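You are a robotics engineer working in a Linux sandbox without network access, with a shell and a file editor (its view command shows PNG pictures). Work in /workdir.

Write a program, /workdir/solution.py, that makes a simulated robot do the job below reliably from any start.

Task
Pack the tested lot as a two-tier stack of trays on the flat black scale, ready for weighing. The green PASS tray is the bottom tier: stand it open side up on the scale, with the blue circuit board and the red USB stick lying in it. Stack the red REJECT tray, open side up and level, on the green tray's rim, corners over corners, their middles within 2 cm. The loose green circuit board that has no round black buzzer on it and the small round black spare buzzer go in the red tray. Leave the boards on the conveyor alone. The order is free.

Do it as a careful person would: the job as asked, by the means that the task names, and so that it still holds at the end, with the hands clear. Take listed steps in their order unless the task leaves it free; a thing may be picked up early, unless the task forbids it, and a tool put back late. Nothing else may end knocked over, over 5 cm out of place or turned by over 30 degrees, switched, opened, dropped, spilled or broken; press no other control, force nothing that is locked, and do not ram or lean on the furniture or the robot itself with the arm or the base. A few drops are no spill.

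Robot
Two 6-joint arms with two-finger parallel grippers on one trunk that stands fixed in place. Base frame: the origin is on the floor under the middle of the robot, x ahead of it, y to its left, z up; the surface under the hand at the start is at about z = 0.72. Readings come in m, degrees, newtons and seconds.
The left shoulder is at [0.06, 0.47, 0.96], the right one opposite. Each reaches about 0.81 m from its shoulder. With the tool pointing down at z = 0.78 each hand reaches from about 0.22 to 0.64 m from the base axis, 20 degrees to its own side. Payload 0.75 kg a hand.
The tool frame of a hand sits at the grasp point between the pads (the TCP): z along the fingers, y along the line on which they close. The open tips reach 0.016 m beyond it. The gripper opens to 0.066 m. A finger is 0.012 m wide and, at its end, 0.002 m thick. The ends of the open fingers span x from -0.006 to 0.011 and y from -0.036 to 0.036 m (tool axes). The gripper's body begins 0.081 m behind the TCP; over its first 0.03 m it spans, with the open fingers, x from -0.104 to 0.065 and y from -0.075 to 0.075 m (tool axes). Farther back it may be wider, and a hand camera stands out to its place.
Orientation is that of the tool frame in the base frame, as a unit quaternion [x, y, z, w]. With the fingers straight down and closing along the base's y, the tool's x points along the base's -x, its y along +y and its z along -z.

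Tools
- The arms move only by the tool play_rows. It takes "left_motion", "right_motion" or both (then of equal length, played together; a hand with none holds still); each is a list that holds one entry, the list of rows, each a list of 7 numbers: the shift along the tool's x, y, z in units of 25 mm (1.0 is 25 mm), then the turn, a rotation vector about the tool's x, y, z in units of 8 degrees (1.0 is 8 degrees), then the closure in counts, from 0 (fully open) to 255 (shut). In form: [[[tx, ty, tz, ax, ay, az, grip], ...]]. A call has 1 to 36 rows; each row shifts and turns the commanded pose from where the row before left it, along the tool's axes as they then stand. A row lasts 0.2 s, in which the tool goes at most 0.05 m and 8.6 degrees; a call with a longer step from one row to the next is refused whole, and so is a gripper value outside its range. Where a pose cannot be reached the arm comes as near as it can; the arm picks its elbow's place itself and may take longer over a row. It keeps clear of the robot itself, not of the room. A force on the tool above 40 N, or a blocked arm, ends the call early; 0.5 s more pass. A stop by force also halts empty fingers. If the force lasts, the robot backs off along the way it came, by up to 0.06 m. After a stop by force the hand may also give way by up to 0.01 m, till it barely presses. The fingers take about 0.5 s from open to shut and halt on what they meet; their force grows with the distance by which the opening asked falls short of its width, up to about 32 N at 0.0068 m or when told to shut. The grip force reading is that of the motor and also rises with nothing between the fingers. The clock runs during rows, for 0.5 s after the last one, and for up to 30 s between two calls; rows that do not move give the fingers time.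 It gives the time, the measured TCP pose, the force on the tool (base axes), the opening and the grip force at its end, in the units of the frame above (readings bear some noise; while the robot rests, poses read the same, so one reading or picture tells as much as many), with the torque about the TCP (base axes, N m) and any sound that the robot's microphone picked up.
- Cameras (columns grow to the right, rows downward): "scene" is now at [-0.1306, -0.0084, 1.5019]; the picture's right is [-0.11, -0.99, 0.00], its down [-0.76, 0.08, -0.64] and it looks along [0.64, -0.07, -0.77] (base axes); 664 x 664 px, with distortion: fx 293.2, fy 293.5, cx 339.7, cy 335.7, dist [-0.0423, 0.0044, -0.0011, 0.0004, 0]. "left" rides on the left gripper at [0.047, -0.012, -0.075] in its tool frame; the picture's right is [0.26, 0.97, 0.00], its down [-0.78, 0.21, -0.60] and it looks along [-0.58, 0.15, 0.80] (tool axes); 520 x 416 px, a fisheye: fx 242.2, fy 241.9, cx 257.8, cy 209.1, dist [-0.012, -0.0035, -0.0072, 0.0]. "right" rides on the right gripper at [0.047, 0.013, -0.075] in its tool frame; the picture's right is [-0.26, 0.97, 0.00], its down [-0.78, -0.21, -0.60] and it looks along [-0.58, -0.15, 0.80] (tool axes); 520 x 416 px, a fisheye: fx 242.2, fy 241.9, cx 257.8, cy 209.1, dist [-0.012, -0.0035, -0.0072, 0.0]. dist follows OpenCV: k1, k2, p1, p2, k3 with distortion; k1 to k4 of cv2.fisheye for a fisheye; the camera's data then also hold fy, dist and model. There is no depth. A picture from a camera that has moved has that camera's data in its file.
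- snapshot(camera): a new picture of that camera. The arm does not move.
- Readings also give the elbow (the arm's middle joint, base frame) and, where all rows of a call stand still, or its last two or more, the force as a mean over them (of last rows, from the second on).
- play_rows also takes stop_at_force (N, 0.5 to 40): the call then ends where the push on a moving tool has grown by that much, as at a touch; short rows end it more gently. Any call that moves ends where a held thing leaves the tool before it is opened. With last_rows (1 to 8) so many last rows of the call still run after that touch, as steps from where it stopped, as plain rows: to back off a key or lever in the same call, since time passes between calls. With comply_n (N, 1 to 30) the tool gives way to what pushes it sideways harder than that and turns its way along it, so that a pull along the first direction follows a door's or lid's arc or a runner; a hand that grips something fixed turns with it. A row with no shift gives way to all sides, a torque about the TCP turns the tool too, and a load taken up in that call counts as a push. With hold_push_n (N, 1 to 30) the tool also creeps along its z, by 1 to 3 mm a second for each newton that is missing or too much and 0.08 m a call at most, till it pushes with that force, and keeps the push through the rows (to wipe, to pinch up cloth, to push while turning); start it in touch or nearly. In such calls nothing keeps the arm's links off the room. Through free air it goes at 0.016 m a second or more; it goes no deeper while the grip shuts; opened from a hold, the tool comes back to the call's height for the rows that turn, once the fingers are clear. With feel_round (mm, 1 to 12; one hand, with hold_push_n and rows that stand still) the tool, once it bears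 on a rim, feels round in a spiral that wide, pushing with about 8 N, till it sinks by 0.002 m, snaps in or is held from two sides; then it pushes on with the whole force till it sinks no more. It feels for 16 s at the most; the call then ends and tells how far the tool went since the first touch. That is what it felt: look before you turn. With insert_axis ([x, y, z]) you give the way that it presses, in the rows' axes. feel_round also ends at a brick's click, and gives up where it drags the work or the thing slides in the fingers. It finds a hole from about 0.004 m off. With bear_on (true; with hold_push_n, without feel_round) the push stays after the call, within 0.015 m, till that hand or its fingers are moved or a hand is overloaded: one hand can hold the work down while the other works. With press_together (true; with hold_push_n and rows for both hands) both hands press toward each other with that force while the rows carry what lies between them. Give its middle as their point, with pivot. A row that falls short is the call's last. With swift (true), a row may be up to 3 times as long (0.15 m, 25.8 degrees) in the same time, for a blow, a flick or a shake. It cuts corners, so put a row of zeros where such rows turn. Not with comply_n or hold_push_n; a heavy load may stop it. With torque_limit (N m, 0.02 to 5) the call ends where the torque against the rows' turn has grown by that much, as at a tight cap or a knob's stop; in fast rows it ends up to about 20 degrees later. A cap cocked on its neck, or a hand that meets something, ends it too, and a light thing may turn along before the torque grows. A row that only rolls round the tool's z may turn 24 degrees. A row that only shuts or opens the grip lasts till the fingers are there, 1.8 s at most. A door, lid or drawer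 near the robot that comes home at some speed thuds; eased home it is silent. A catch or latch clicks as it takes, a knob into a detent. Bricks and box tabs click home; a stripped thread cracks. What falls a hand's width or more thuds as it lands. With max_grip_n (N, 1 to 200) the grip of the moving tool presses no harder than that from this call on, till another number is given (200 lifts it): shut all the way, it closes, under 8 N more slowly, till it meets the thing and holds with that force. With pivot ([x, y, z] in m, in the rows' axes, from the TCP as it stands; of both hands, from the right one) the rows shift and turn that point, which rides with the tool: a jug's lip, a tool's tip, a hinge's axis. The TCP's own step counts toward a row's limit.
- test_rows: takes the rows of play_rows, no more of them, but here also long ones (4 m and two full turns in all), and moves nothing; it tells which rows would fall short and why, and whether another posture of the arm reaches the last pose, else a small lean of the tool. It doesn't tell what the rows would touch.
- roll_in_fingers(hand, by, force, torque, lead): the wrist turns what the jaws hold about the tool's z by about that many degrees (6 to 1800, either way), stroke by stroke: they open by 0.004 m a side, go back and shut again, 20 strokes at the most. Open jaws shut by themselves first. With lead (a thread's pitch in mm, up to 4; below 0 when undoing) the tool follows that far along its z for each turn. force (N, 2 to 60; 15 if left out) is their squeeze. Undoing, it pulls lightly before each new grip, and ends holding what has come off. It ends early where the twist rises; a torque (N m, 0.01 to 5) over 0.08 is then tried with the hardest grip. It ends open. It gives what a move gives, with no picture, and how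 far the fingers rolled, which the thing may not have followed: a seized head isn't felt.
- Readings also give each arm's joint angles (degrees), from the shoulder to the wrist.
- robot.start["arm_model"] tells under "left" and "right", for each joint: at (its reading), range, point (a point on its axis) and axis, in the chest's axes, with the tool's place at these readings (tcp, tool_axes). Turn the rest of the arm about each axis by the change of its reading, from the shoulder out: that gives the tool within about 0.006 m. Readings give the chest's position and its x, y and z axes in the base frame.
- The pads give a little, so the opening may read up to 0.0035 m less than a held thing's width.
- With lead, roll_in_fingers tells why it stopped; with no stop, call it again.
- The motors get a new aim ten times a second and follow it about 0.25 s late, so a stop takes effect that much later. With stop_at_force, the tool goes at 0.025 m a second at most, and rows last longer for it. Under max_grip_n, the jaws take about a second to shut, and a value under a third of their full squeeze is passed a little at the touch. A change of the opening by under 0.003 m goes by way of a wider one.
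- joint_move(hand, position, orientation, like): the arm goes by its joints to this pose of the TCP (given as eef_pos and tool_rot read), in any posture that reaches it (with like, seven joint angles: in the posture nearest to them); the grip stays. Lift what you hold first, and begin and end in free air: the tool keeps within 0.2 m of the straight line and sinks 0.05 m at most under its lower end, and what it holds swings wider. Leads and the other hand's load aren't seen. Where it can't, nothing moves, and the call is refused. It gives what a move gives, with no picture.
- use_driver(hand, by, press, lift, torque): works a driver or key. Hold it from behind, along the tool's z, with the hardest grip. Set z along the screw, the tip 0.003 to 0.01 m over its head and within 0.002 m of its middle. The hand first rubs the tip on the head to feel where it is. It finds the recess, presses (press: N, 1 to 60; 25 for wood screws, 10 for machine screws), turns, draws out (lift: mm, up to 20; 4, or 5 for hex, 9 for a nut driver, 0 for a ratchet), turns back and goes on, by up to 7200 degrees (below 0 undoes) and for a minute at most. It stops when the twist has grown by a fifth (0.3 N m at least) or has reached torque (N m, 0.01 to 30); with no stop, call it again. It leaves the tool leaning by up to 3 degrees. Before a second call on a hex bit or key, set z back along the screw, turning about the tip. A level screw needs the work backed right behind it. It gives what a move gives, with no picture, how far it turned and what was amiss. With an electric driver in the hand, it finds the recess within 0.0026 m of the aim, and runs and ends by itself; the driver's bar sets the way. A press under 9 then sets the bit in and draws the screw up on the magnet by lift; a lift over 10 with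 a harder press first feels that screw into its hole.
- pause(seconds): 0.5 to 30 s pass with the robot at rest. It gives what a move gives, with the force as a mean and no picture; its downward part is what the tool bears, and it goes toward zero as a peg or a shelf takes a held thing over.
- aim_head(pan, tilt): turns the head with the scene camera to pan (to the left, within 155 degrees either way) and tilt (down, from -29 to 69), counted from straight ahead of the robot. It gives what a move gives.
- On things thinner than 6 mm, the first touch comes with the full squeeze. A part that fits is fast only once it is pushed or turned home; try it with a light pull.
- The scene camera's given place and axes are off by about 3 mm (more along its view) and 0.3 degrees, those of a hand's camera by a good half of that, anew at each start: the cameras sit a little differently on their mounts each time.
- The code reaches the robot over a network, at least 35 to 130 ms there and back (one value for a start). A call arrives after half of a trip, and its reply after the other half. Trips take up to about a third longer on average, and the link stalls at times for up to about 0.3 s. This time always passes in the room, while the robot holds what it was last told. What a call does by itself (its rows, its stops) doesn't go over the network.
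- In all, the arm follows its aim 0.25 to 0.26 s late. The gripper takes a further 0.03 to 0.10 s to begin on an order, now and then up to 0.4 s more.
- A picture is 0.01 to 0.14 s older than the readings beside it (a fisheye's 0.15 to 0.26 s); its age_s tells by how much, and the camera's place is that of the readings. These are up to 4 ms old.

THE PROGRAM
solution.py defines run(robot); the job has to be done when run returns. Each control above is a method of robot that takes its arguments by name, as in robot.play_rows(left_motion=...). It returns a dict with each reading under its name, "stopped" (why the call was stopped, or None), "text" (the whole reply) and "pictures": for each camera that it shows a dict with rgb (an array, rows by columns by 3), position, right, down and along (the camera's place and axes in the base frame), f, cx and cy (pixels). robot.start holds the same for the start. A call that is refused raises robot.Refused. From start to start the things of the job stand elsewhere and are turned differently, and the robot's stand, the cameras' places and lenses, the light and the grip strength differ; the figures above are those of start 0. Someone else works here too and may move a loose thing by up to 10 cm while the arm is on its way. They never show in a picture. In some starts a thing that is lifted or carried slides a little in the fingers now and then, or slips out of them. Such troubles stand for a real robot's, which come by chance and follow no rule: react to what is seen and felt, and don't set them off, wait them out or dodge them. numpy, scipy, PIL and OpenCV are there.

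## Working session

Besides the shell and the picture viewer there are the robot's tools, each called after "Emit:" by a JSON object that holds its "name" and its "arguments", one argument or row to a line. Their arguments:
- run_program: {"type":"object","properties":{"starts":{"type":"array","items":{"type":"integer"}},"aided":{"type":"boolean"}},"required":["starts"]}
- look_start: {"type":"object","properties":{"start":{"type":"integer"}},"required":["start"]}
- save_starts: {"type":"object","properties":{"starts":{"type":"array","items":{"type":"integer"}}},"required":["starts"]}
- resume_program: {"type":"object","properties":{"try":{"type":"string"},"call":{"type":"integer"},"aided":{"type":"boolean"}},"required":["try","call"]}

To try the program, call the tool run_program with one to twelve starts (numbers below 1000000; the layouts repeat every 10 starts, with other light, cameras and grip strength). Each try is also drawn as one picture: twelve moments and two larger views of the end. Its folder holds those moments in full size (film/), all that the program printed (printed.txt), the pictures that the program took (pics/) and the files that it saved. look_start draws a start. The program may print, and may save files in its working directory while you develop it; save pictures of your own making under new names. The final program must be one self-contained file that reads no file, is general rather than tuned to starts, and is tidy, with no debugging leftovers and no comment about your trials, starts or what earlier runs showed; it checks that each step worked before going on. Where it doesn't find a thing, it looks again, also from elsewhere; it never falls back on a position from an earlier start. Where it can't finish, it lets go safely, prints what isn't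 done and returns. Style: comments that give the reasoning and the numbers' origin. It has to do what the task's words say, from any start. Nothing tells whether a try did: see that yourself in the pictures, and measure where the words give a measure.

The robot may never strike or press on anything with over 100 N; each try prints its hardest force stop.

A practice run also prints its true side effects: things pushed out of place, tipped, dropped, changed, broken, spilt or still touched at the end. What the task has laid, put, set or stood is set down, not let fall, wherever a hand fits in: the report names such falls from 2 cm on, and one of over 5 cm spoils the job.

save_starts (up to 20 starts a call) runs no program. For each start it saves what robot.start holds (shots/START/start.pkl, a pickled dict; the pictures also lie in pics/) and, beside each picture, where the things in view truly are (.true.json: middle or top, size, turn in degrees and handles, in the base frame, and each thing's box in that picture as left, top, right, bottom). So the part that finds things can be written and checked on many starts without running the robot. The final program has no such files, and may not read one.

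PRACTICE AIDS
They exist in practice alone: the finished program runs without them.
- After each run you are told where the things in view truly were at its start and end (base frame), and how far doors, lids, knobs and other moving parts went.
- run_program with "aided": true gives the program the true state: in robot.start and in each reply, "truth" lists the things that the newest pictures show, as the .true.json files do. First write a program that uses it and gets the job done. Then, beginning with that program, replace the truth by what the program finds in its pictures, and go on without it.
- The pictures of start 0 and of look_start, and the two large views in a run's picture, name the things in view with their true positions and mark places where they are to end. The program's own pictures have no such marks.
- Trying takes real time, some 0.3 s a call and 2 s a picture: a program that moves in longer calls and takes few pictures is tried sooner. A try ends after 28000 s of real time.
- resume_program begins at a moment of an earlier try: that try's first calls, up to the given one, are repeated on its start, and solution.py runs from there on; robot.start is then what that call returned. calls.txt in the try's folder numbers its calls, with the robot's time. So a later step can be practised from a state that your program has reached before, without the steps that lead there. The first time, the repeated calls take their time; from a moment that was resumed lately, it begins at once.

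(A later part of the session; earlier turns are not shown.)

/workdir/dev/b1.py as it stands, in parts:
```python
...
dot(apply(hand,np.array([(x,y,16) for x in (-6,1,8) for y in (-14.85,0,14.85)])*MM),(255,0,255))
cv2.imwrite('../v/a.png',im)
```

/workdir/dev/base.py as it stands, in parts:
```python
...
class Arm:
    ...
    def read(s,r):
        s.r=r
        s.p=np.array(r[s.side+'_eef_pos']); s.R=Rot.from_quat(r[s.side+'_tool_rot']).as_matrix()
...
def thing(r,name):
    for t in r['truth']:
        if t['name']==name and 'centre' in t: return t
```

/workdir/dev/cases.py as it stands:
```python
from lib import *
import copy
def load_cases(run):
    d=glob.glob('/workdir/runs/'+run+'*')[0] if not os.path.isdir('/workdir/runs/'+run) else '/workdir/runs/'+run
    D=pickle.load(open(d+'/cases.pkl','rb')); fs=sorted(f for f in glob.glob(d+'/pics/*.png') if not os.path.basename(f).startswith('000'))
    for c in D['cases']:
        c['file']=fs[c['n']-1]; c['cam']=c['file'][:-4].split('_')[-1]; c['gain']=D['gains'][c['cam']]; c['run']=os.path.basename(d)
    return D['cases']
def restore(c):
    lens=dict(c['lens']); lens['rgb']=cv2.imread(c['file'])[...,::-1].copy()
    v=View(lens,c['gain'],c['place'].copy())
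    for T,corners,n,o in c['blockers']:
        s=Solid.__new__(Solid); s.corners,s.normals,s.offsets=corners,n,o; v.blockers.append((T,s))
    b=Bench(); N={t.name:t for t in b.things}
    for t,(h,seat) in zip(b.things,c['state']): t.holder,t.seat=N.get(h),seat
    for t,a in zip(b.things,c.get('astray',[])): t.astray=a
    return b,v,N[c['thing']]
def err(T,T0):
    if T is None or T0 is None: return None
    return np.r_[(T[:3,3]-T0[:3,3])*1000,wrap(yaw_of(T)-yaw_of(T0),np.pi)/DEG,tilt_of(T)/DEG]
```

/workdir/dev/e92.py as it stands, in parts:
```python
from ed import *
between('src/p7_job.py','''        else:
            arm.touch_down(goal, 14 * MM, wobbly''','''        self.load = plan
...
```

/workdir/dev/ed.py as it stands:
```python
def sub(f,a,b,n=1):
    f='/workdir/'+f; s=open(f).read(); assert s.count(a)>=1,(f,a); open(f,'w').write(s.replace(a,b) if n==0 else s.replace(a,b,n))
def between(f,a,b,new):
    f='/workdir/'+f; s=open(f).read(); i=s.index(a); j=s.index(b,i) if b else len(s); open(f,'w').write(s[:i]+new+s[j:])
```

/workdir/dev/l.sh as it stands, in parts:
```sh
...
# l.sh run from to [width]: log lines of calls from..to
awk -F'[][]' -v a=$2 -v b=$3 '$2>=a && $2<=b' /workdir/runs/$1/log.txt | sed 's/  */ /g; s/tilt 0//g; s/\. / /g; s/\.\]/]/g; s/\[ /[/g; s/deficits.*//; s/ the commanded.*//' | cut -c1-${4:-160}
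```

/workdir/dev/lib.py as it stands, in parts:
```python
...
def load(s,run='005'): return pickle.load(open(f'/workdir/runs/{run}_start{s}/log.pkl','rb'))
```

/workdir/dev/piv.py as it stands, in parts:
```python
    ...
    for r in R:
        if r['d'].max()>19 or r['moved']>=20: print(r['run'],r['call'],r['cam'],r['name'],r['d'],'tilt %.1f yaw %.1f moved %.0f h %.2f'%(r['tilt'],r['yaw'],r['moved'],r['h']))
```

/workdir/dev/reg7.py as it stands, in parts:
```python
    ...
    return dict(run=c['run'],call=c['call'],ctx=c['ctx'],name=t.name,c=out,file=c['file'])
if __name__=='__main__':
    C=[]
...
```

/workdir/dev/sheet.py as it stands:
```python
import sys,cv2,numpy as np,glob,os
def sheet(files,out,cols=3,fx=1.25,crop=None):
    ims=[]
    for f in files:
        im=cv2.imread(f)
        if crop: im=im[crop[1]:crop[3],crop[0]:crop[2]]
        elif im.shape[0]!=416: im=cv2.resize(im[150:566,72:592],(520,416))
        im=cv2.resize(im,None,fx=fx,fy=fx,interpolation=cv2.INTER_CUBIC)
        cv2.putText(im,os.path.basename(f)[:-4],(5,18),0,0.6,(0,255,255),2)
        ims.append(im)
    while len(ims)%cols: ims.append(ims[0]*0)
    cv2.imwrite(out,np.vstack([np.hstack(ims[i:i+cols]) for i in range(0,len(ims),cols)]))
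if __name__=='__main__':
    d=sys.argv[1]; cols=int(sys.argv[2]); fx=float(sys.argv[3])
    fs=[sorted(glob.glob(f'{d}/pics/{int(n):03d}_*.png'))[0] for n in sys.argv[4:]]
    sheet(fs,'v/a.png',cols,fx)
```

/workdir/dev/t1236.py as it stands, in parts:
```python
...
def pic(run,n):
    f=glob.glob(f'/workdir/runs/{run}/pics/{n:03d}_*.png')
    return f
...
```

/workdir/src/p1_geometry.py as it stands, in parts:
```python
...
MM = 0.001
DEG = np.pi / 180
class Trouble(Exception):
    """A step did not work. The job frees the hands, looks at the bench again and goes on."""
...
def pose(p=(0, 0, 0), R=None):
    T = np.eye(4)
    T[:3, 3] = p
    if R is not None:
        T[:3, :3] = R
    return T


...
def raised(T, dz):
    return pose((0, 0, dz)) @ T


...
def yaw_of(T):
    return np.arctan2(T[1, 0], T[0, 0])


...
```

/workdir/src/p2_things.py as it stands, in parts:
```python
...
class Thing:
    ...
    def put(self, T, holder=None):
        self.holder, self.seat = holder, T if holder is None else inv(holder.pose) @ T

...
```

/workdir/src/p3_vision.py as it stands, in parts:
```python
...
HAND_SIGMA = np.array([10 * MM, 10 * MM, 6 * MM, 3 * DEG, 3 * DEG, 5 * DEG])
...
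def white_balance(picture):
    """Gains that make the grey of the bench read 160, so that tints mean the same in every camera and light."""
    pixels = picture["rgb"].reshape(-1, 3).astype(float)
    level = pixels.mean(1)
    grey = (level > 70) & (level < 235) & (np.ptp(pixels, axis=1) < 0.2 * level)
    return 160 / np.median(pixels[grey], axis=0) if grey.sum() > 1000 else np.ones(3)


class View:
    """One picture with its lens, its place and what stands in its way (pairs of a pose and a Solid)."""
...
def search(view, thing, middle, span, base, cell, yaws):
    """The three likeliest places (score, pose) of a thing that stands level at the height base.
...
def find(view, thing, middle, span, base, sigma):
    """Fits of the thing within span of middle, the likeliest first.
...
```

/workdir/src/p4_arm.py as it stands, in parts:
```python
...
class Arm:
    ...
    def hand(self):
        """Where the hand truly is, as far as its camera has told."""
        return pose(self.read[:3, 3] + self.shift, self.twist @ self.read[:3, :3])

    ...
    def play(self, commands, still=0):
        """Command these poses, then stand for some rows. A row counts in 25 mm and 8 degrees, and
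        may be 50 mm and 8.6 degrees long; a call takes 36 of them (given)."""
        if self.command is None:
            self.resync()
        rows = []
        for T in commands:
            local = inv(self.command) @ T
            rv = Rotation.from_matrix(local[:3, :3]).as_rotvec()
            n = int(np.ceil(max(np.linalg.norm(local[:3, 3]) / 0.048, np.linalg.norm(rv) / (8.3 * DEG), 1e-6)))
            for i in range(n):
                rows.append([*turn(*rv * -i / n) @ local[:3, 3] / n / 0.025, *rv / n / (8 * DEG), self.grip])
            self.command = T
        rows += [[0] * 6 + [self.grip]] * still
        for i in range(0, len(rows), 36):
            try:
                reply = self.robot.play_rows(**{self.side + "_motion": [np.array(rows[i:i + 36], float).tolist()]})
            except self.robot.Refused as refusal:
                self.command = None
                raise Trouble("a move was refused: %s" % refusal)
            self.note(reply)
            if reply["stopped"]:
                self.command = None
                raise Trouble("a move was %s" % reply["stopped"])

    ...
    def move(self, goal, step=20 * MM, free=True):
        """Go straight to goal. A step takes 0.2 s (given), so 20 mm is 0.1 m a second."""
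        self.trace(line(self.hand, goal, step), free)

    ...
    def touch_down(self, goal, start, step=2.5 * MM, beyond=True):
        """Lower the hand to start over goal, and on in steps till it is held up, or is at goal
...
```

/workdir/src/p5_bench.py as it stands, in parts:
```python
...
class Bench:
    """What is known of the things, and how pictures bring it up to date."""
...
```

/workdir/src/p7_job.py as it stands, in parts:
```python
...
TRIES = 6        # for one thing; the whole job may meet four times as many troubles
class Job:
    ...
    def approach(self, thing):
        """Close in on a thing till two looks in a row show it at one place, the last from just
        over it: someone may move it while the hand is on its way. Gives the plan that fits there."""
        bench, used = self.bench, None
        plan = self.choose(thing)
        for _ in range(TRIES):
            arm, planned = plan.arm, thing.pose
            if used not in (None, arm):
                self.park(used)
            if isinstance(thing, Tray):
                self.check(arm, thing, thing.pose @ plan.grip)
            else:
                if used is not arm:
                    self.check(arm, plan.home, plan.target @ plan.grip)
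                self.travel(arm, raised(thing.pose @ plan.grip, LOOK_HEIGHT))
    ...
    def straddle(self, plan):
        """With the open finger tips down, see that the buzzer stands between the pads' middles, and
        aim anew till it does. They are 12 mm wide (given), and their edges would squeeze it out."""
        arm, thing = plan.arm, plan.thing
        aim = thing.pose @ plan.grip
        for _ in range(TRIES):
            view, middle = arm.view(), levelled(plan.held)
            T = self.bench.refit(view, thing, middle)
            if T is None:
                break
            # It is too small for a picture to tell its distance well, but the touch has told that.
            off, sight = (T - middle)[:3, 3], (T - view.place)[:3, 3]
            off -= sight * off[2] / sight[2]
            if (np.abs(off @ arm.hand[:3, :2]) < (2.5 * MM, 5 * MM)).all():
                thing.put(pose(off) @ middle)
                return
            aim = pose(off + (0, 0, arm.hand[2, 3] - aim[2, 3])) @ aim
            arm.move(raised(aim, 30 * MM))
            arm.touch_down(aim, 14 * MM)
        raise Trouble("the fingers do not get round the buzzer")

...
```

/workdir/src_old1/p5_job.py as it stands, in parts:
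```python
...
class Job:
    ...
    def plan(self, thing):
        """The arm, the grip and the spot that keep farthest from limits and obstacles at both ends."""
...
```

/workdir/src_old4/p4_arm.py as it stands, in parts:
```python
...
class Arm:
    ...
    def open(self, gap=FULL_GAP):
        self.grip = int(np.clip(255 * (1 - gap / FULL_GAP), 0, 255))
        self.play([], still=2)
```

```bash
cd /workdir && for d in runs/036_*; do echo "== $d"; grep "touch\|STRADDLE\|picked" $d/log.txt | sed 's/^\[[0-9]*\] //; s/ deficits.*//; s/ search.*//; s/touch right//' | awk '/picked/{skip=1; print "--"; next} {if(skip){skip=0; next} printf "%s%s", $0, (/STRADDLE/?"\n":" ")}' | cut -c1-120; done
```

```text
== runs/036_start122
 over 1.3 hand-goal [ 0.3  0.7  1.5  0.1 -0.   0.3] STRADDLE [ 0.7 -1.1] dz -1.2
--
 over 2.2 hand-goal [ 0.4 -1.4  2.6  0.1  0.4 -0.1] STRADDLE [ 3.  -1.2] dz -1.2
 over -0.2 hand-goal [ 1.2 -0.1  0.1  0.  -0.2  0.2] STRADDLE [-1.5 -0.4] dz -2.0
--
 over 5.5 hand-goal [-0.3  1.6  5.6  0.2  0.1  0.3] STRADDLE [ 5.3 -0.4] dz -4.5
 over -0.6 hand-goal [-0.7  1.2  0.3 -0.   0.3 -0.1] STRADDLE [1.  0.8] dz -5.4
--
 over 5.1 hand-goal [-1.5 -0.4  5.2 -0.3  0.4 -0.2] STRADDLE [ 4.5 -1.3] dz -4.9
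 over -0.9 hand-goal [-1.9 -0.2 -0.7  0.2  0.  -0.2] STRADDLE [ 0.5 -0.6] dz -5.2
--
== runs/036_start140
 over 1.5 hand-goal [ 1.6  1.   1.5  0.7 -0.6 -0.3] STRADDLE [ 2.8 -1.9] dz -0.6
 over -0.2 hand-goal [-1.6  0.6  0.8 -0.5  0.4 -0.4] STRADDLE [-1.9  1.5] dz -1.8
--
 over -4.0 hand-goal [ 2.7  1.6 -3.6  0.4 -0.8 -0.1] STRADDLE [-1.2  5.8] dz 5.6
 over -0.0 hand-goal [-0.4  0.5  0.1  0.3  0.2 -0. ] STRADDLE [ 3.  -2.1] dz 4.5
 over 3.6 hand-goal [-0.3 -0.2  3.2 -0.2  0.2 -0.2] STRADDLE [-0.2 -0.2] dz 2.2
--
 over 1.6 hand-goal [ 1.7  1.4  1.8 -0.1 -0.5  0.6] STRADDLE [ 2.9 -2.1] dz -0.7
 over -0.2 hand-goal [ 0.6  1.7  0.1 -0.1 -0.2  0.4] STRADDLE [-1.1 -0.1] dz -0.7
--
== runs/036_start143
 over 8.2 hand-goal [ 1.1  0.6  8.3  0.4 -0.1 -0.2] STRADDLE [5.6 0.6] dz -5.5
 over -0.2 hand-goal [ 1.8  1.8 -0.2  0.4 -0.2  0.1] STRADDLE [ 1.6 -0.7] dz -5.9
--
 over 2.6 hand-goal [-0.2 -0.4  2.5  0.1  0.  -0.1] STRADDLE [ 0.3 -4. ] dz -1.6
--
 over 3.8 hand-goal [ 0.4 -1.5  3.7 -0.3  0.1 -0.3] STRADDLE [ 2.6 -3.9] dz -1.6
 over 0.3 hand-goal [ 0.6  0.7  0.2  0.4 -0.2 -0.1] STRADDLE [-2.3  1.2] dz -2.4
--
 over 8.2 hand-goal [ 1.1 -1.2  8.1 -0.  -0.1 -0.2] STRADDLE [5.  2.1] dz -5.3
 over -0.2 hand-goal [ 0.4 -0.4 -0.1 -0.3 -0.2 -0.4] STRADDLE [-0.2 -0.7] dz -5.8
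--
== runs/036_start144
 over 5.5 hand-goal [ 4.6  4.5  6.9  0.9 -1.   0.2] STRADDLE [10.9 -2.9] dz -4.8
 over -1.3 hand-goal [-1.1 -0.8 -1.7 -0.1  0.6 -0.3] STRADDLE [-8.6  4.6] dz -2.3
 over 3.7 hand-goal [-1.   0.4  3.8 -0.1 -0.1  0.2] STRADDLE [ 3.7 -0.2] dz -6.1
 over -3.6 hand-goal [ 0.4 -0.6 -3.6 -0.3 -0.2 -0.3] STRADDLE [-1.8  0.4] dz -2.6
--
 over -0.2 hand-goal [-0.5 -0.9 -0.2 -0.4  0.2 -0.1] STRADDLE [-0.3 -4.7] dz 1.5
--
 over 5.3 hand-goal [ 0.9  0.2  5.3  0.1 -0.2 -0. ] STRADDLE [2.1 2. ] dz -3.0
--
 over -1.1 hand-goal [ 2.6 -1.3 -1.1 -0.1 -0.1  0.3] STRADDLE [ 0.5 -7.2] dz 2.3
 over -0.4 hand-goal [ 0.6 -0.5 -0.6  0.4 -0.5 -0.1] STRADDLE [-0.   2.2] dz 3.3
--
== runs/036_start149
 over 4.3 hand-goal [ 0.5  1.   4.5  0.1  0.1 -0.2] STRADDLE [5.9 1.5] dz -2.6
 over -0.9 hand-goal [ 1.5  0.9  0.5 -0.3 -0.2 -0.3] STRADDLE [0.1 1.3] dz -4.1
--
 over 4.3 hand-goal [ 0.8  1.   4.7  0.5 -0.3  0.3] STRADDLE [-0.6  2.6] dz -3.2
--
 over -0.4 hand-goal [-0.3  0.8 -0.2  0.3  0.2  0.3] STRADDLE [-2.   1.3] dz 1.3
--
 over 3.5 hand-goal [-0.5 -0.2  3.8  0.1  0.2  0.6] STRADDLE [4.1 0.3] dz -2.2
 over -0.6 hand-goal [ 1.4  0.3 -0.3 -0.1 -0.1  0.8] STRADDLE [0.8 1.9] dz -2.9
--
== runs/036_start4766
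 over 6.3 hand-goal [ 2.2  0.2  7.2  0.1 -0.4  0.1] STRADDLE [4.4 1.2] dz -4.7
 over -1.4 hand-goal [-2.2 -1.1 -1.  -0.5  0.6 -0.9] STRADDLE [-1.8 -4.3] dz -4.4
--
 over 6.0 hand-goal [-0.3  1.9  6.4  0.2 -0.1 -0.1] STRADDLE [1.8 0.7] dz -3.7
--
 over 6.3 hand-goal [ 0.8  0.7  6.8  0.2 -0.2 -0.2] STRADDLE [5.4 0.1] dz -4.2
 over -0.9 hand-goal [-0.6  1.1 -1.1  0.1  0.1 -0.2] STRADDLE [ 1.3 -0.5] dz -4.2
--
 over 5.6 hand-goal [ 2.4  1.6  6.2  0.1 -0.5 -0.2] STRADDLE [ 4.2 -0.3] dz -4.9
 over -0.9 hand-goal [-0.7  0.3 -0.7 -0.1  0.3 -0.1] STRADDLE [-3.   1.1] dz -4.7
 over -0.7 hand-goal [ 2.2  1.8 -0.1  0.3 -0.6  0.2] STRADDLE [ 3.3 -2.2] dz -4.6
 over -0.5 hand-goal [ 1.6  0.8  0.1 -0.  -0.2 -0. ] STRADDLE [-0.8  1.7] dz -5.2
--
```

```bash
cd /workdir/dev && cat > b2.py <<'E'
from cases import *
import re
ims=[]
for run in ('036_start122','036_start140','036_start143','036_start4766'):
    L=open('/workdir/runs/'+run+'/log.txt').read().split('\n'); C=load_cases(run); last=None;n=0
    for l in L:
        if 'PLAN' in l: lean=re.search(r'lean (-?\d+)',l).group(1)
        if 'STRADDLE' in l: last=l
        if 'picked' in l and n<3:
            call=int(last[1:last.index(']')]); c=[c for c in C if c['call']==call and c['kind']=='refit'][0]; n+=1
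            im=cv2.resize(cv2.imread(c['file'])[100:240,180:330],None,fx=2.8,fy=2.8,interpolation=cv2.INTER_CUBIC)
            cv2.putText(im,'lean '+lean+' '+last[last.index('STRADDLE')+9:last.index('search')],(4,18),0,.55,(0,0,255),2); ims.append(im)
cv2.imwrite('../v/a.png',np.vstack([np.hstack(ims[i:i+4]) for i in range(0,12,4)]))
E
python3 b2.py
```

```text
(no output)
```

View /workdir/v/a.png

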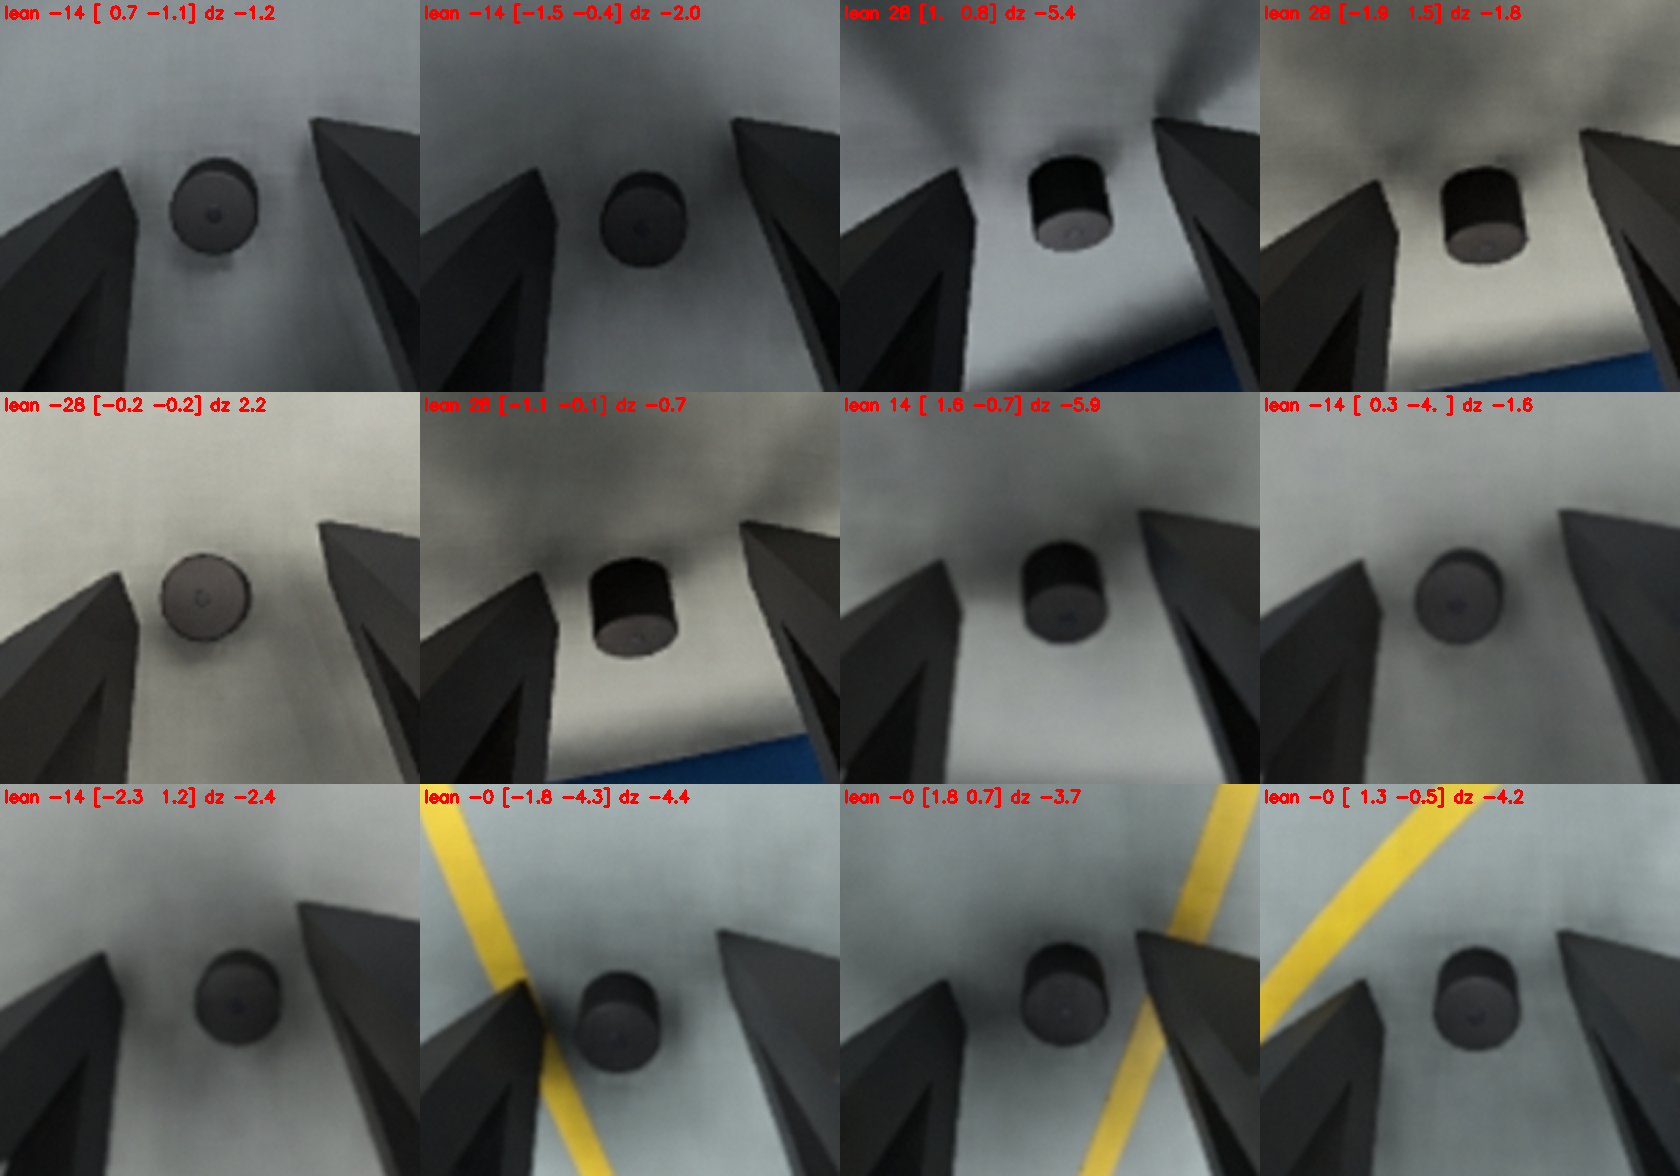

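```bash
cd /workdir/dev && python3 - <<'E'
from ed import *
sub('src/p7_job.py','''        aim = thing.pose @ plan.grip
        for _ in range(TRIES):
            view, middle''','''        for _ in range(TRIES):
            view, middle''')
between('src/p7_job.py','''            if (np.abs(off @ arm.hand[:3, :2])''','''        raise Trouble("the fingers do not get round''','''            thing.put(pose(off) @ middle)
            if (np.abs(off @ arm.hand[:3, :2]) < (2.5 * MM, 5 * MM)).all():
                return
            arm.move(raised(thing.pose @ plan.grip, 30 * MM))
            arm.touch_down(thing.pose @ plan.grip, 14 * MM)
''')
E
cd .. && ls runs/033_start4211/pics/*.png | xargs -n1 basename | sed 's/.png//' | tr '\n' ' '; echo; grep -n snapshot runs/033_start4211/calls.txt | cut -d' ' -f1,2 | cut -d: -f2 | tr '\n' ';'
```

```text
000_left 000_right 000_scene 007_scene 011_left 016_left 024_left 042_scene 045_right 049_right 051_right 056_right 061_right 064_right 079_right 098_right 100_scene 103_left 108_left 110_left 124_left 142_left 144_scene 148_right 152_right 159_left 162_left 164_left 166_left 210_scene 213_left 219_left 225_left 248_scene 250_right 256_right 261_right 268_left 270_left 272_left 274_left 285_left 289_left 292_left 294_left 302_left 305_left 308_left 311_left 322_left 326_left 328_scene 331_left 336_left 340_left 348_right 350_right 352_right 354_right 362_right 368_right 370_scene 372_right 376_right 378_right 389_right 408_right 410_scene 412_left 415_left 417_left 431_left 448_left 450_scene 
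6 10.1;9 20.9;13 26.7;19 37.3;34 58.3;36 75.5;39 81.5;41 84.0;45 89.6;49 98.7;51 101.2;63 121.1;79 143.4;81 148.7;83 162.5;87 174.3;89 176.8;101 196.8;117 222.4;119 232.0;122 248.8;126 255.5;132 268.2;134 276.9;136 279.6;138 281.0;179 339.9;182 357.8;187 368.1;193 380.6;214 410.7;216 423.7;221 445.5;226 455.0;232 468.4;234 476.8;236 479.6;238 481.0;249 493.0;252 497.0;255 500.3;257 501.7;265 510.0;268 514.1;271 517.7;273 519.1;284 531.1;288 542.0;290 546.0;293 559.4;297 584.6;301 596.8;308 613.1;310 619.2;312 621.5;314 622.9;322 631.2;327 640.5;329 645.0;331 674.4;334 682.4;336 685.1;347 701.9;365 729.2;367 738.3;369 747.0;372 754.4;374 757.3;387 780.0;404 804.3;406 812.3;
```

```bash
cd /workdir && python3 dev/sheet.py runs/033_start4211 4 0.85 152 159 162 164 166 210 213 219 248 268 270 274 285 294 302 311 322 326 328 331; sed -n '138,180p' runs/033_start4211/calls.txt | cut -d' ' -f1,2,4 | sed 's/play_rows//' | tr '\n' ';'
```

```text
138 281.0 snapshot;139 282.3 ;140 283.5 ;141 284.7 ;142 285.9 ;143 287.1 ;144 288.3 ;145 289.5 ;146 290.7 ;147 291.9 ;148 293.1 ;149 294.3 ;150 295.5 ;151 296.7 ;152 297.9 ;153 299.1 ;154 300.3 ;155 301.5 ;156 302.7 ;157 303.9 ;158 305.1 ;159 306.3 ;160 307.5 ;161 308.7 ;162 312.7 ;163 318.6 ;164 320.0 ;165 321.2 ;166 322.4 ;167 323.7 ;168 324.9 ;169 326.1 ;170 327.3 ;171 328.5 ;172 329.7 ;173 330.9 ;174 331.9 ;175 333.1 ;176 335.4 ;177 337.2 ;178 339.8 ;179 339.9 snapshot;180 356.5 ;
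```

View /workdir/v/a.png

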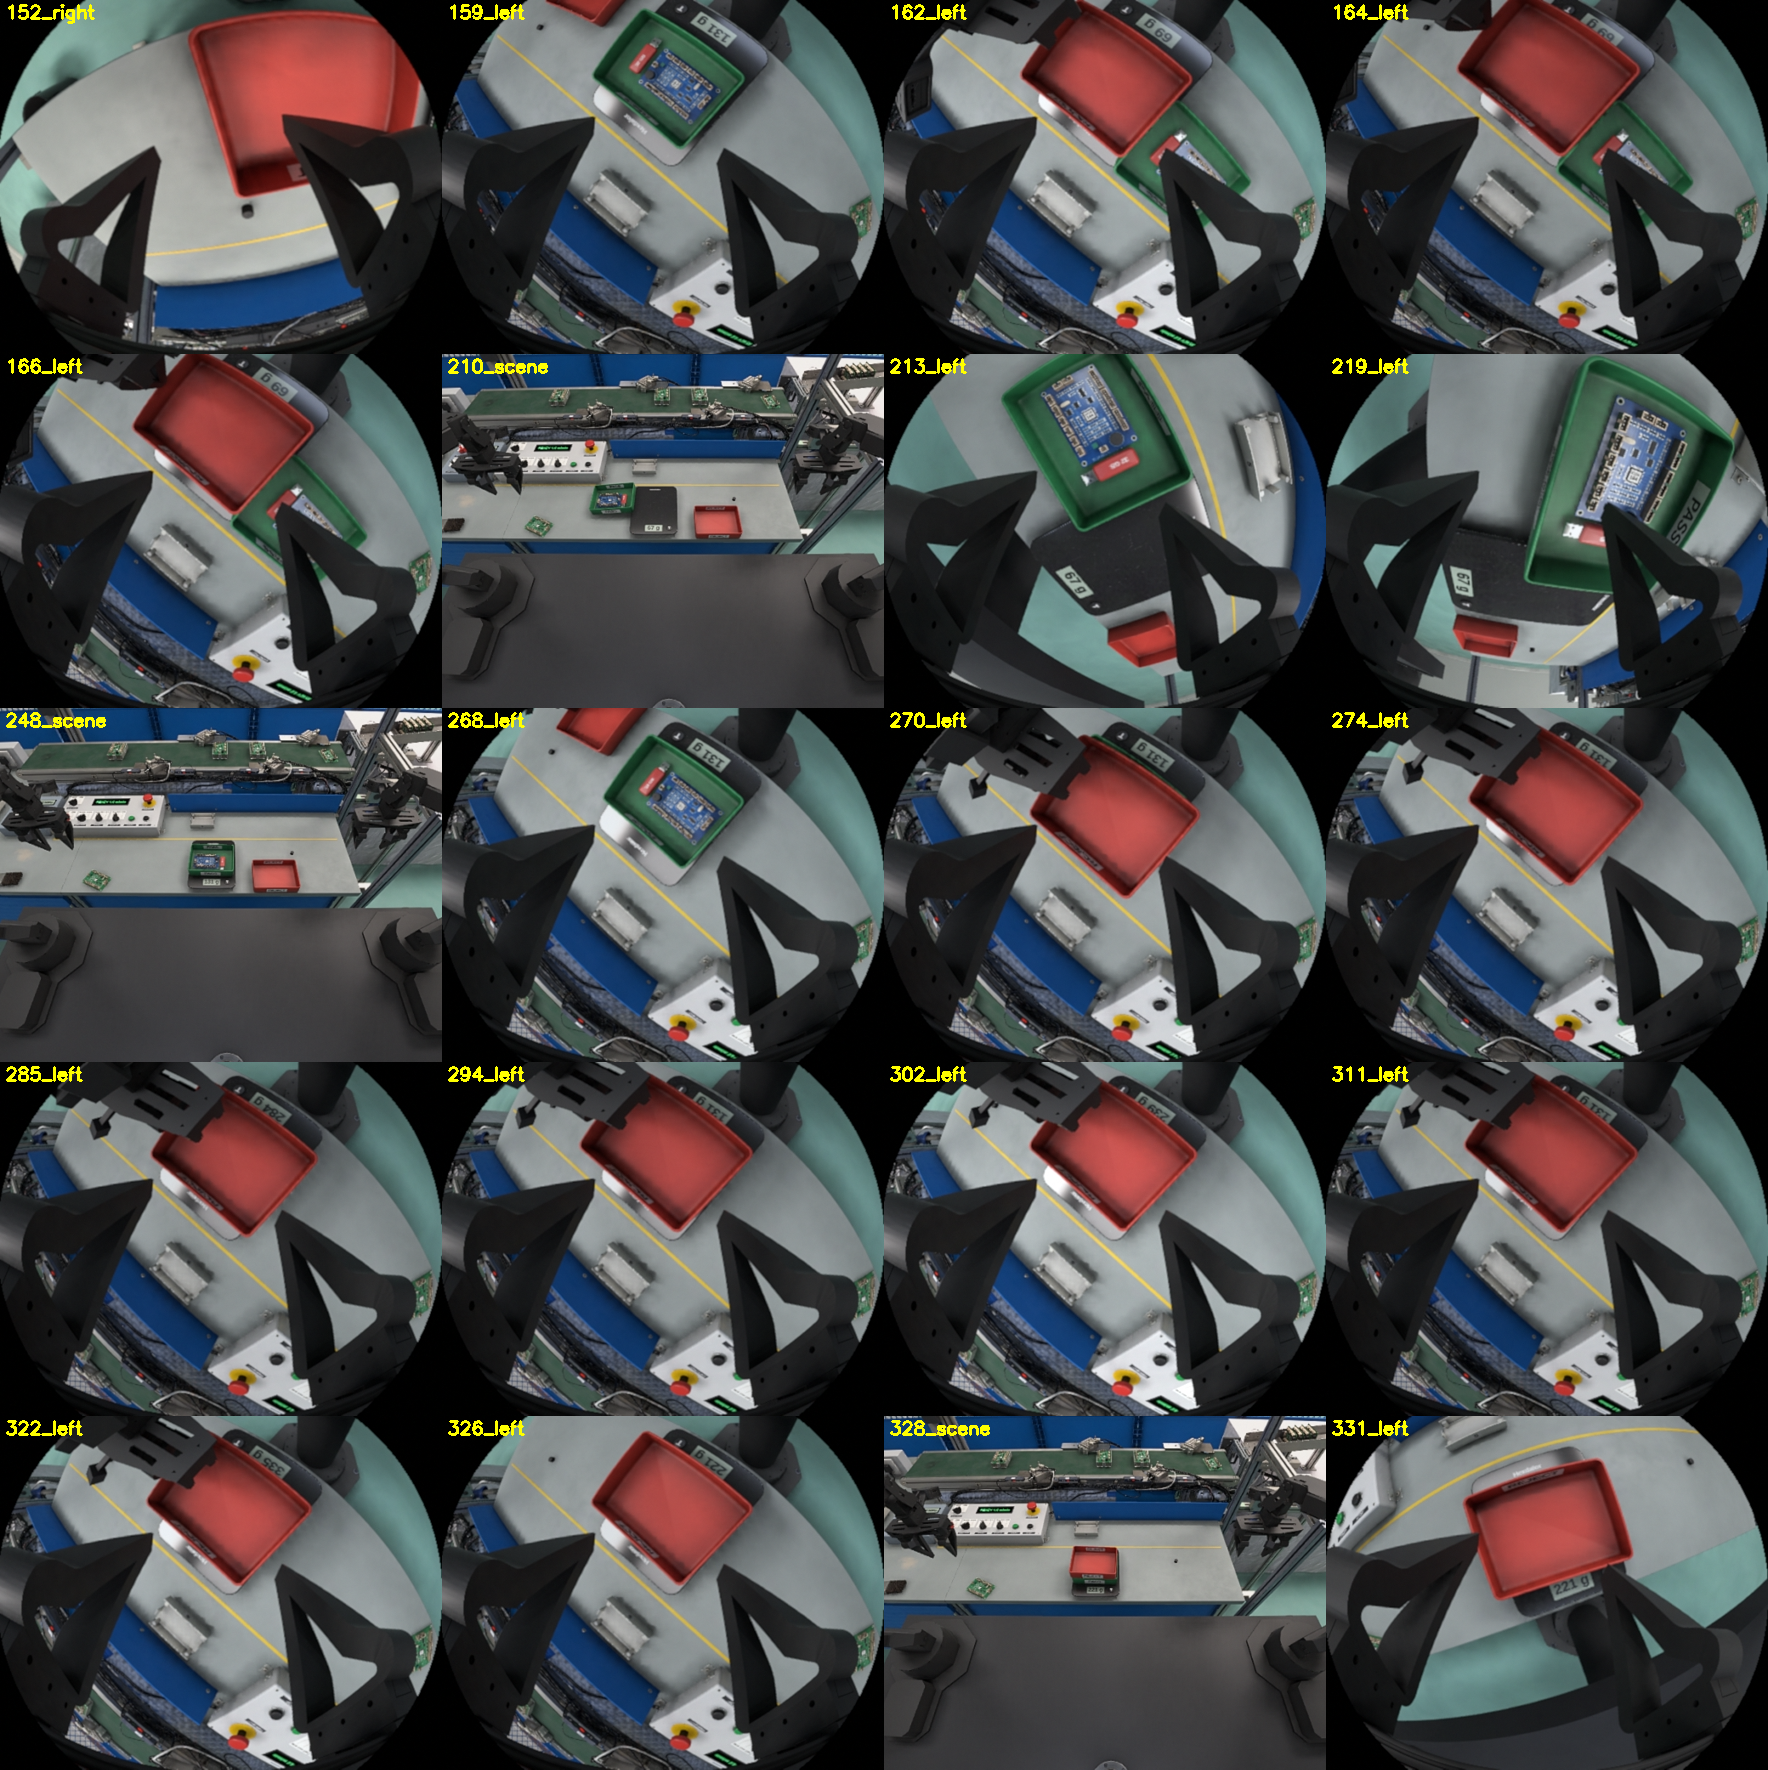

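```bash
cd /workdir/dev && cat > k1.py <<'E'
from lib import *
def pic(run,n):
    f=sorted(glob.glob(f'/workdir/runs/{run}/pics/{n:03d}_*.png'))[0]; P=json.load(open(f[:-4]+'.json')); P['rgb']=cv2.imread(f)[...,::-1].copy(); cam=f[:-4].split('_')[-1]
    s=f'/workdir/runs/{run}/pics/000_{cam}'; S=json.load(open(s+'.json')); S['rgb']=cv2.imread(s+'.png')[...,::-1].copy()
    return View(P,white_balance(S))
if __name__=='__main__':
  run='033_start4211'
  b=Bench()
  def best(v,t,mid,zs):
    t.put(None); t.astray=True
    fs=[f for z in zs for f in find(v,t,mid,(0.08,0.08),z,HAND_SIGMA)]
    f=max(fs,key=lambda f:f.count*f.share); return f
  for n,t,mid in ((159,b.green,(.42,.05)),(162,b.red,(.42,.05)),(164,b.red,(.42,.05)),(166,b.red,(.42,.05)),(268,b.green,(.42,.05)),(270,b.red,(.42,.05)),(322,b.red,(.42,.05)),(326,b.red,(.42,.05))):
    v=pic(run,n); f=best(v,t,mid,(.74,.77,.80))
    print(n,t.name,f.count,f.shown,f.pose[:3,3]*1000,'yaw %.1f'%(yaw_of(f.pose)/DEG),'up',f.pose[:2,2]/DEG,'cam',v.place[:3,3]*1000)
  for n in (148,152,256,261):
    v=pic(run,n); f=best(v,b.red,(.35,-.18),(.72,))
    print(n,'red',f.count,f.shown,f.pose[:3,3]*1000,'yaw %.1f'%(yaw_of(f.pose)/DEG),'up',f.pose[:2,2]/DEG,'cam',v.place[:3,3]*1000,v.place[:3,2].round(2).tolist())
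E
python3 k1.py; cd ..; sed -n '119,138p' runs/033_start4211/calls.txt | tr '\n' ';'; sed -n '221,238p' runs/033_start4211/calls.txt | tr '\n' ';'
```

```text
159 green tray 108 108 [426.2  40.7 741.9] yaw 93.3 up [-0.4  1.2] cam [ 417.2  122.3 1015.3]
162 red tray 91 104 [428.8  40.2 773.1] yaw 93.1 up [-0.7  5.3] cam [ 418.3  120.8 1016.2]
164 red tray 93 96 [423.7  39.9 789.8] yaw 93.2 up [-2.3  1.6] cam [ 418.5  120.6 1016.3]
166 red tray 96 99 [426.9  43.  788.3] yaw 93.1 up [-1.7  0.5] cam [ 418.6  120.5 1016.4]
268 green tray 108 108 [416.6  48.6 741.7] yaw 92.7 up [-0.4  0.2] cam [ 393.2  142.7 1027.2]
270 red tray 90 108 [427.3  71.8 792.8] yaw 94.9 up [0.6 0.7] cam [ 393.9  141.7 1027.8]
322 red tray 92 108 [415.   53.4 780.8] yaw 91.5 up [-1.7  3.3] cam [ 394.1  139.7 1025.2]
326 red tray 108 108 [415.   53.2 776.2] yaw 91.5 up [-0.3  0.9] cam [ 394.1  139.5 1025. ]
148 red 102 108 [ 343.1 -167.6  723. ] yaw 87.4 up [ 1.2 -2.6] cam [ 349.  -181.1  945.8] [0.46, 0.02, -0.89]
152 red 58 84 [ 350.7 -173.9  721.9] yaw 86.7 up [-0.2 -2.3] cam [ 290.5 -242.4  857.7] [0.64, -0.16, -0.75]
256 red 103 108 [ 346.3 -169.3  719.7] yaw 87.4 up [ 1.7 -1.9] cam [ 345.2 -176.9  941.8] [-0.52, 0.06, -0.85]
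261 red 85 108 [ 355.2 -169.2  722.1] yaw 86.8 up [ 1.1 -1.5] cam [ 384.  -269.4  865.1] [-0.49, 0.21, -0.85]
119 232.0 s snapshot;120 247.5 s play_rows;121 248.7 s play_rows;122 248.8 s snapshot;123 252.0 s play_rows;124 253.8 s play_rows;125 255.4 s play_rows;126 255.5 s snapshot;127 256.8 s play_rows;128 258.0 s play_rows;129 260.0 s play_rows;130 261.2 s play_rows;131 268.1 s play_rows;132 268.2 s snapshot;133 276.8 s play_rows;134 276.9 s snapshot;135 279.5 s play_rows;136 279.6 s snapshot;137 280.9 s play_rows;138 281.0 s snapshot;221 445.5 s snapshot;222 449.7 s play_rows;223 451.5 s play_rows;224 453.3 s play_rows;225 454.9 s play_rows;226 455.0 s snapshot;227 457.1 s play_rows;228 458.2 s play_rows;229 460.3 s play_rows;230 461.5 s play_rows;231 468.3 s play_rows;232 468.4 s snapshot;233 476.7 s play_rows;234 476.8 s snapshot;235 479.5 s play_rows;236 479.6 s snapshot;237 480.9 s play_rows;238 481.0 s snapshot;
```

```bash
cd /workdir && python3 - <<'E'
import glob,re,numpy as np
np.set_printoptions(precision=1,suppress=True,linewidth=200)
R=[]
for d in sorted(glob.glob('runs/0[123]*')):
    try: L=open(d+'/log.txt').read().split('\n')
    except: continue
    if int(d[5:8])<15: continue
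    first=False
    for l in L:
        if 'PLAN red tray' in l: plan=l[l.index('red tray')+9:l.index('spot')]
        if 'picked red tray' in l: first=True
        if first and 'stack off' in l:
            first=False
            o=np.array(re.search(r'stack off \[(.*?)\]',l).group(1).split(),float)
            m=re.search(r'true \[(.*?)\] (\S+)',l)
            low=o[2]-abs(o[3])*np.pi/180*80-abs(o[4])*np.pi/180*60
            R.append((low,d[5:],o,m.group(1) if m else None,m.group(2) if m else None,plan))
R.sort(key=lambda r:r[0])
print(len(R),np.percentile([r[0] for r in R],[0,2,5,10,25,50,90]),np.percentile([r[2][2] for r in R],[0,2,5,10,25,50,90]))
for r in R[:14]: print('%.1f'%r[0],*r[1:])
E
```

```text
90 [ 4.4  5.5  8.1 10.4 14.1 17.2 21.8] [ 6.1  8.1 10.2 12.3 16.2 18.5 22.6]
4.4 021_start82 [ 8.1 -2.1  6.1 -1.  -0.3 -0.5]  8. -1.  5. -1.  0. 1 right lean -0 [78.5 -1.  29. ] 
5.4 021_start80 [ 2.   1.8  8.4 -1.9 -0.3  0.5] 2. 2. 6. 0. 0. 1 right lean -0 [78.5 -1.  29. ] 
5.5 027_start108 [-3.   0.6  7.1 -0.6 -0.7  0.1] -3.  1.  5.  0.  0. 3 right lean -0 [78.5 -1.  29. ] 
7.5 029_start110 [-3.8 -3.6 10.2 -1.4 -0.7  1.4] -4. -4.  9.  1.  0. 2 right lean -0 [78.5 -1.  29. ] 
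8.0 032_start122 [ 1.3 -8.8 10.1 -1.2  0.4  0.1]  1. -8.  5.  0.  0. 4 right lean -0 [78.5 -1.  29. ] 
8.2 022_start98 [ 2.8  3.9 10.2 -1.2  0.3  0. ]  3.  5. 10.  0.  0. 0 right lean -0 [78.5 -1.  29. ] 
8.4 016_start79 [ 4.8 -6.4 11.2 -1.6  0.5 -0.1]  5. -6.  7.  0.  0. 3 right cost 1.0 lean -7 [-78.5  -2.9  29.6] 
9.1 027_start94 [-5.5 -6.  11.5 -1.6 -0.2 -1.7] -6. -6. 10. -1.  0. 1 right lean -0 [-78.5  -1.   29. ] 
9.4 017_start69 [ 5.3 -8.2 12.6 -1.7  0.8 -1.2]  5. -8. 10. -2.  0. 2 right cost 1.1 lean -7 [-78.5   2.9  29.6] 
10.5 018_start62 [-6.7  1.8 12.2 -1.   0.3  1.4] -6.  2. 12.  1.  0. 1 right lean -0 [78.5  1.  29. ] 
11.4 032_start137 [ 2.9 -3.4 13.4 -1.3  0.2  0.6]  3. -2. 12.  0.  0. 1 right lean -0 [78.5 -1.  29. ] 
11.5 027_start111 [-0.6 -3.4 12.3 -0.4  0.2 -0.2] -1. -3. 13.  0.  0. 0 right lean -0 [-78.5  -1.   29. ] 
11.7 032_start135 [-0.9  2.9 12.9 -0.4  0.6  1.2] -1.  4. 13.  1.  0. 1 right lean -7 [-78.5  -2.9  29.6] 
11.8 025_start100 [-0.7  4.  14.4 -1.8  0.1  0.5]  0.  4. 13.  1.  0. 1 right lean -7 [78.5 -2.9 29.6] 
```

```bash
cd /workdir && cat > solution.py <<'E'
import numpy as np
def run(robot):
    s=robot.start
    print('at',np.round(s['right_eef_pos'],4),np.round(s['right_tool_rot'],3),s['right_finger_gap'],s['right_joint angles'],s['right_force'])
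    for c in ('right','left'):
      r=robot.snapshot(camera=c)
      for t in r.get('truth',[]):
        if t['name'] in('reject tray','pass tray') and 'foot_top_z' in t: print(t)
E
```

```text
(no output)
```

Emit:
{"name": "resume_program", "arguments": {
  "try": "033_start4211",
  "call": 133,
  "aided": true
}}

```text
start 4211: the program ran to its end; ended at 276 s after 2 calls; force stops 0; side effects: reject tray is still touched; picture: runs/037_start4211/film.png
truly, at the start (base frame, m): pass tray middle [0.354, 0.275, 0.737], turned -91.0 degrees; kitchen scale pan top [0.428, 0.056, 0.738], turned -90.0 degrees; circuit board middle [0.486, 0.192, 0.727], turned 86.0 degrees; pass tray top [0.354, 0.275, 0.723], turned -91.0 degrees; usb stick middle [0.46, -0.325, 0.724], turned -70.0 degrees; reject tray middle [0.35, -0.175, 0.737], turned -90.0 degrees; circuit board without a buzzer middle [0.341, 0.479, 0.726], turned 156.0 degrees; reject tray top [0.35, -0.175, 0.723], turned -90.0 degrees; spare buzzer middle [0.465, -0.251, 0.725], turned -47.0 degrees; kitchen scale tare button middle [0.324, 0.001, 0.739], slid to -0.0 (shut 0.0, open 0.002); kitchen scale middle [0.41, 0.056, 0.729], turned -90.0 degrees; black stop button middle [0.6, 0.33, 0.779], slid to -0.0 (shut 0.0, open 0.005); green start button middle [0.6, 0.39, 0.779], slid to -0.0 (shut 0.0, open 0.005); number five board carrier middle [0.63, 0.106, 0.733], turned 0.0 degrees; red emergency stop middle [0.695, 0.335, 0.799], slid to 0.0 (shut 0.0, open 0.008); station selector middle [0.6, 0.455, 0.784], turned to 60.0 degrees (shut 0.0, open 120.0)
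truly, at the end (base frame, m): pass tray middle [0.42, 0.052, 0.755], turned -91.0 degrees; kitchen scale pan top [0.428, 0.056, 0.738], turned -90.0 degrees; pass tray top [0.42, 0.052, 0.741], turned -91.0 degrees; reject tray middle [0.42, 0.053, 0.794], turned -91.0 degrees; circuit board without a buzzer middle [0.341, 0.479, 0.726], turned 156.0 degrees; reject tray top [0.421, 0.052, 0.779], turned -91.0 degrees; spare buzzer middle [0.465, -0.251, 0.725], turned -47.0 degrees; kitchen scale middle [0.41, 0.056, 0.729], turned -90.0 degrees; kitchen scale tare button middle [0.324, 0.001, 0.739], slid to -0.0 (shut 0.0, open 0.002); number five board carrier middle [0.63, 0.106, 0.733], turned 0.0 degrees; black stop button middle [0.6, 0.33, 0.779], slid to -0.0 (shut 0.0, open 0.005); green start button middle [0.6, 0.39, 0.779], slid to -0.0 (shut 0.0, open 0.005); red emergency stop middle [0.695, 0.335, 0.799], slid to 0.0 (shut 0.0, open 0.008); left second amplifier lead middle [0.791, 0.133, 0.846]; left switch lead middle [0.774, 0.267, 0.853]; left fibre loop middle [0.789, 0.211, 0.83]
truly, parts that move: kitchen scale tare button slides from 0 (shut) to 2 (open) mm: -0 at the start, -0 to -0 on the way, -0 at the end; black stop button slides from 0 (shut) to 5 (open) mm: -0 at the start, -0 to -0 on the way, -0 at the end; green start button slides from 0 (shut) to 5 (open) mm: -0 at the start, -0 to -0 on the way, -0 at the end; red emergency stop slides from 0 (shut) to 8 (open) mm: 0 at the start, 0 to 0 on the way, 0 at the end; station selector turns from 0 (shut) to 120 (open) degrees: 60 at the start, 60 to 60 on the way, 60 at the end; speed dial turns from 0 (shut) to 120 (open) degrees: 60 at the start, 60 to 60 on the way, 60 at the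 end; direction switch turns from 0 (shut) to 90 (open) degrees: 90 at the start, 90 to 90 on the way, 90 at the end; main switch turns from 0 (shut) to 90 (open) degrees: 90 at the start, 90 to 90 on the way, 90 at the end
at [ 0.4165 -0.0264  0.8256] [0.025 0.998 0.02  0.049] 0.0021 [52.3, 48.7, 0.0, 58.5, -3.4, 67.7, 56.3] [-13.7, -19.1, 1.0]
{'name': 'pass tray', 'centre': [0.42, 0.052, 0.755], 'size': [0.16, 0.12, 0.035], 'yaw': -91.0, 'tilt': 0, 'foot_top_z': [0.738, 0.773]}
{'name': 'reject tray', 'centre': [0.42, 0.053, 0.794], 'size': [0.16, 0.12, 0.035], 'yaw': -91.0, 'tilt': 2, 'foot_top_z': [0.773, 0.814]}
{'name': 'pass tray', 'centre': [0.42, 0.052, 0.755], 'size': [0.16, 0.12, 0.035], 'yaw': -91.0, 'tilt': 0, 'foot_top_z': [0.738, 0.773]}
{'name': 'reject tray', 'centre': [0.42, 0.053, 0.794], 'size': [0.16, 0.12, 0.035], 'yaw': -91.0, 'tilt': 2, 'foot_top_z': [0.773, 0.814]}
```

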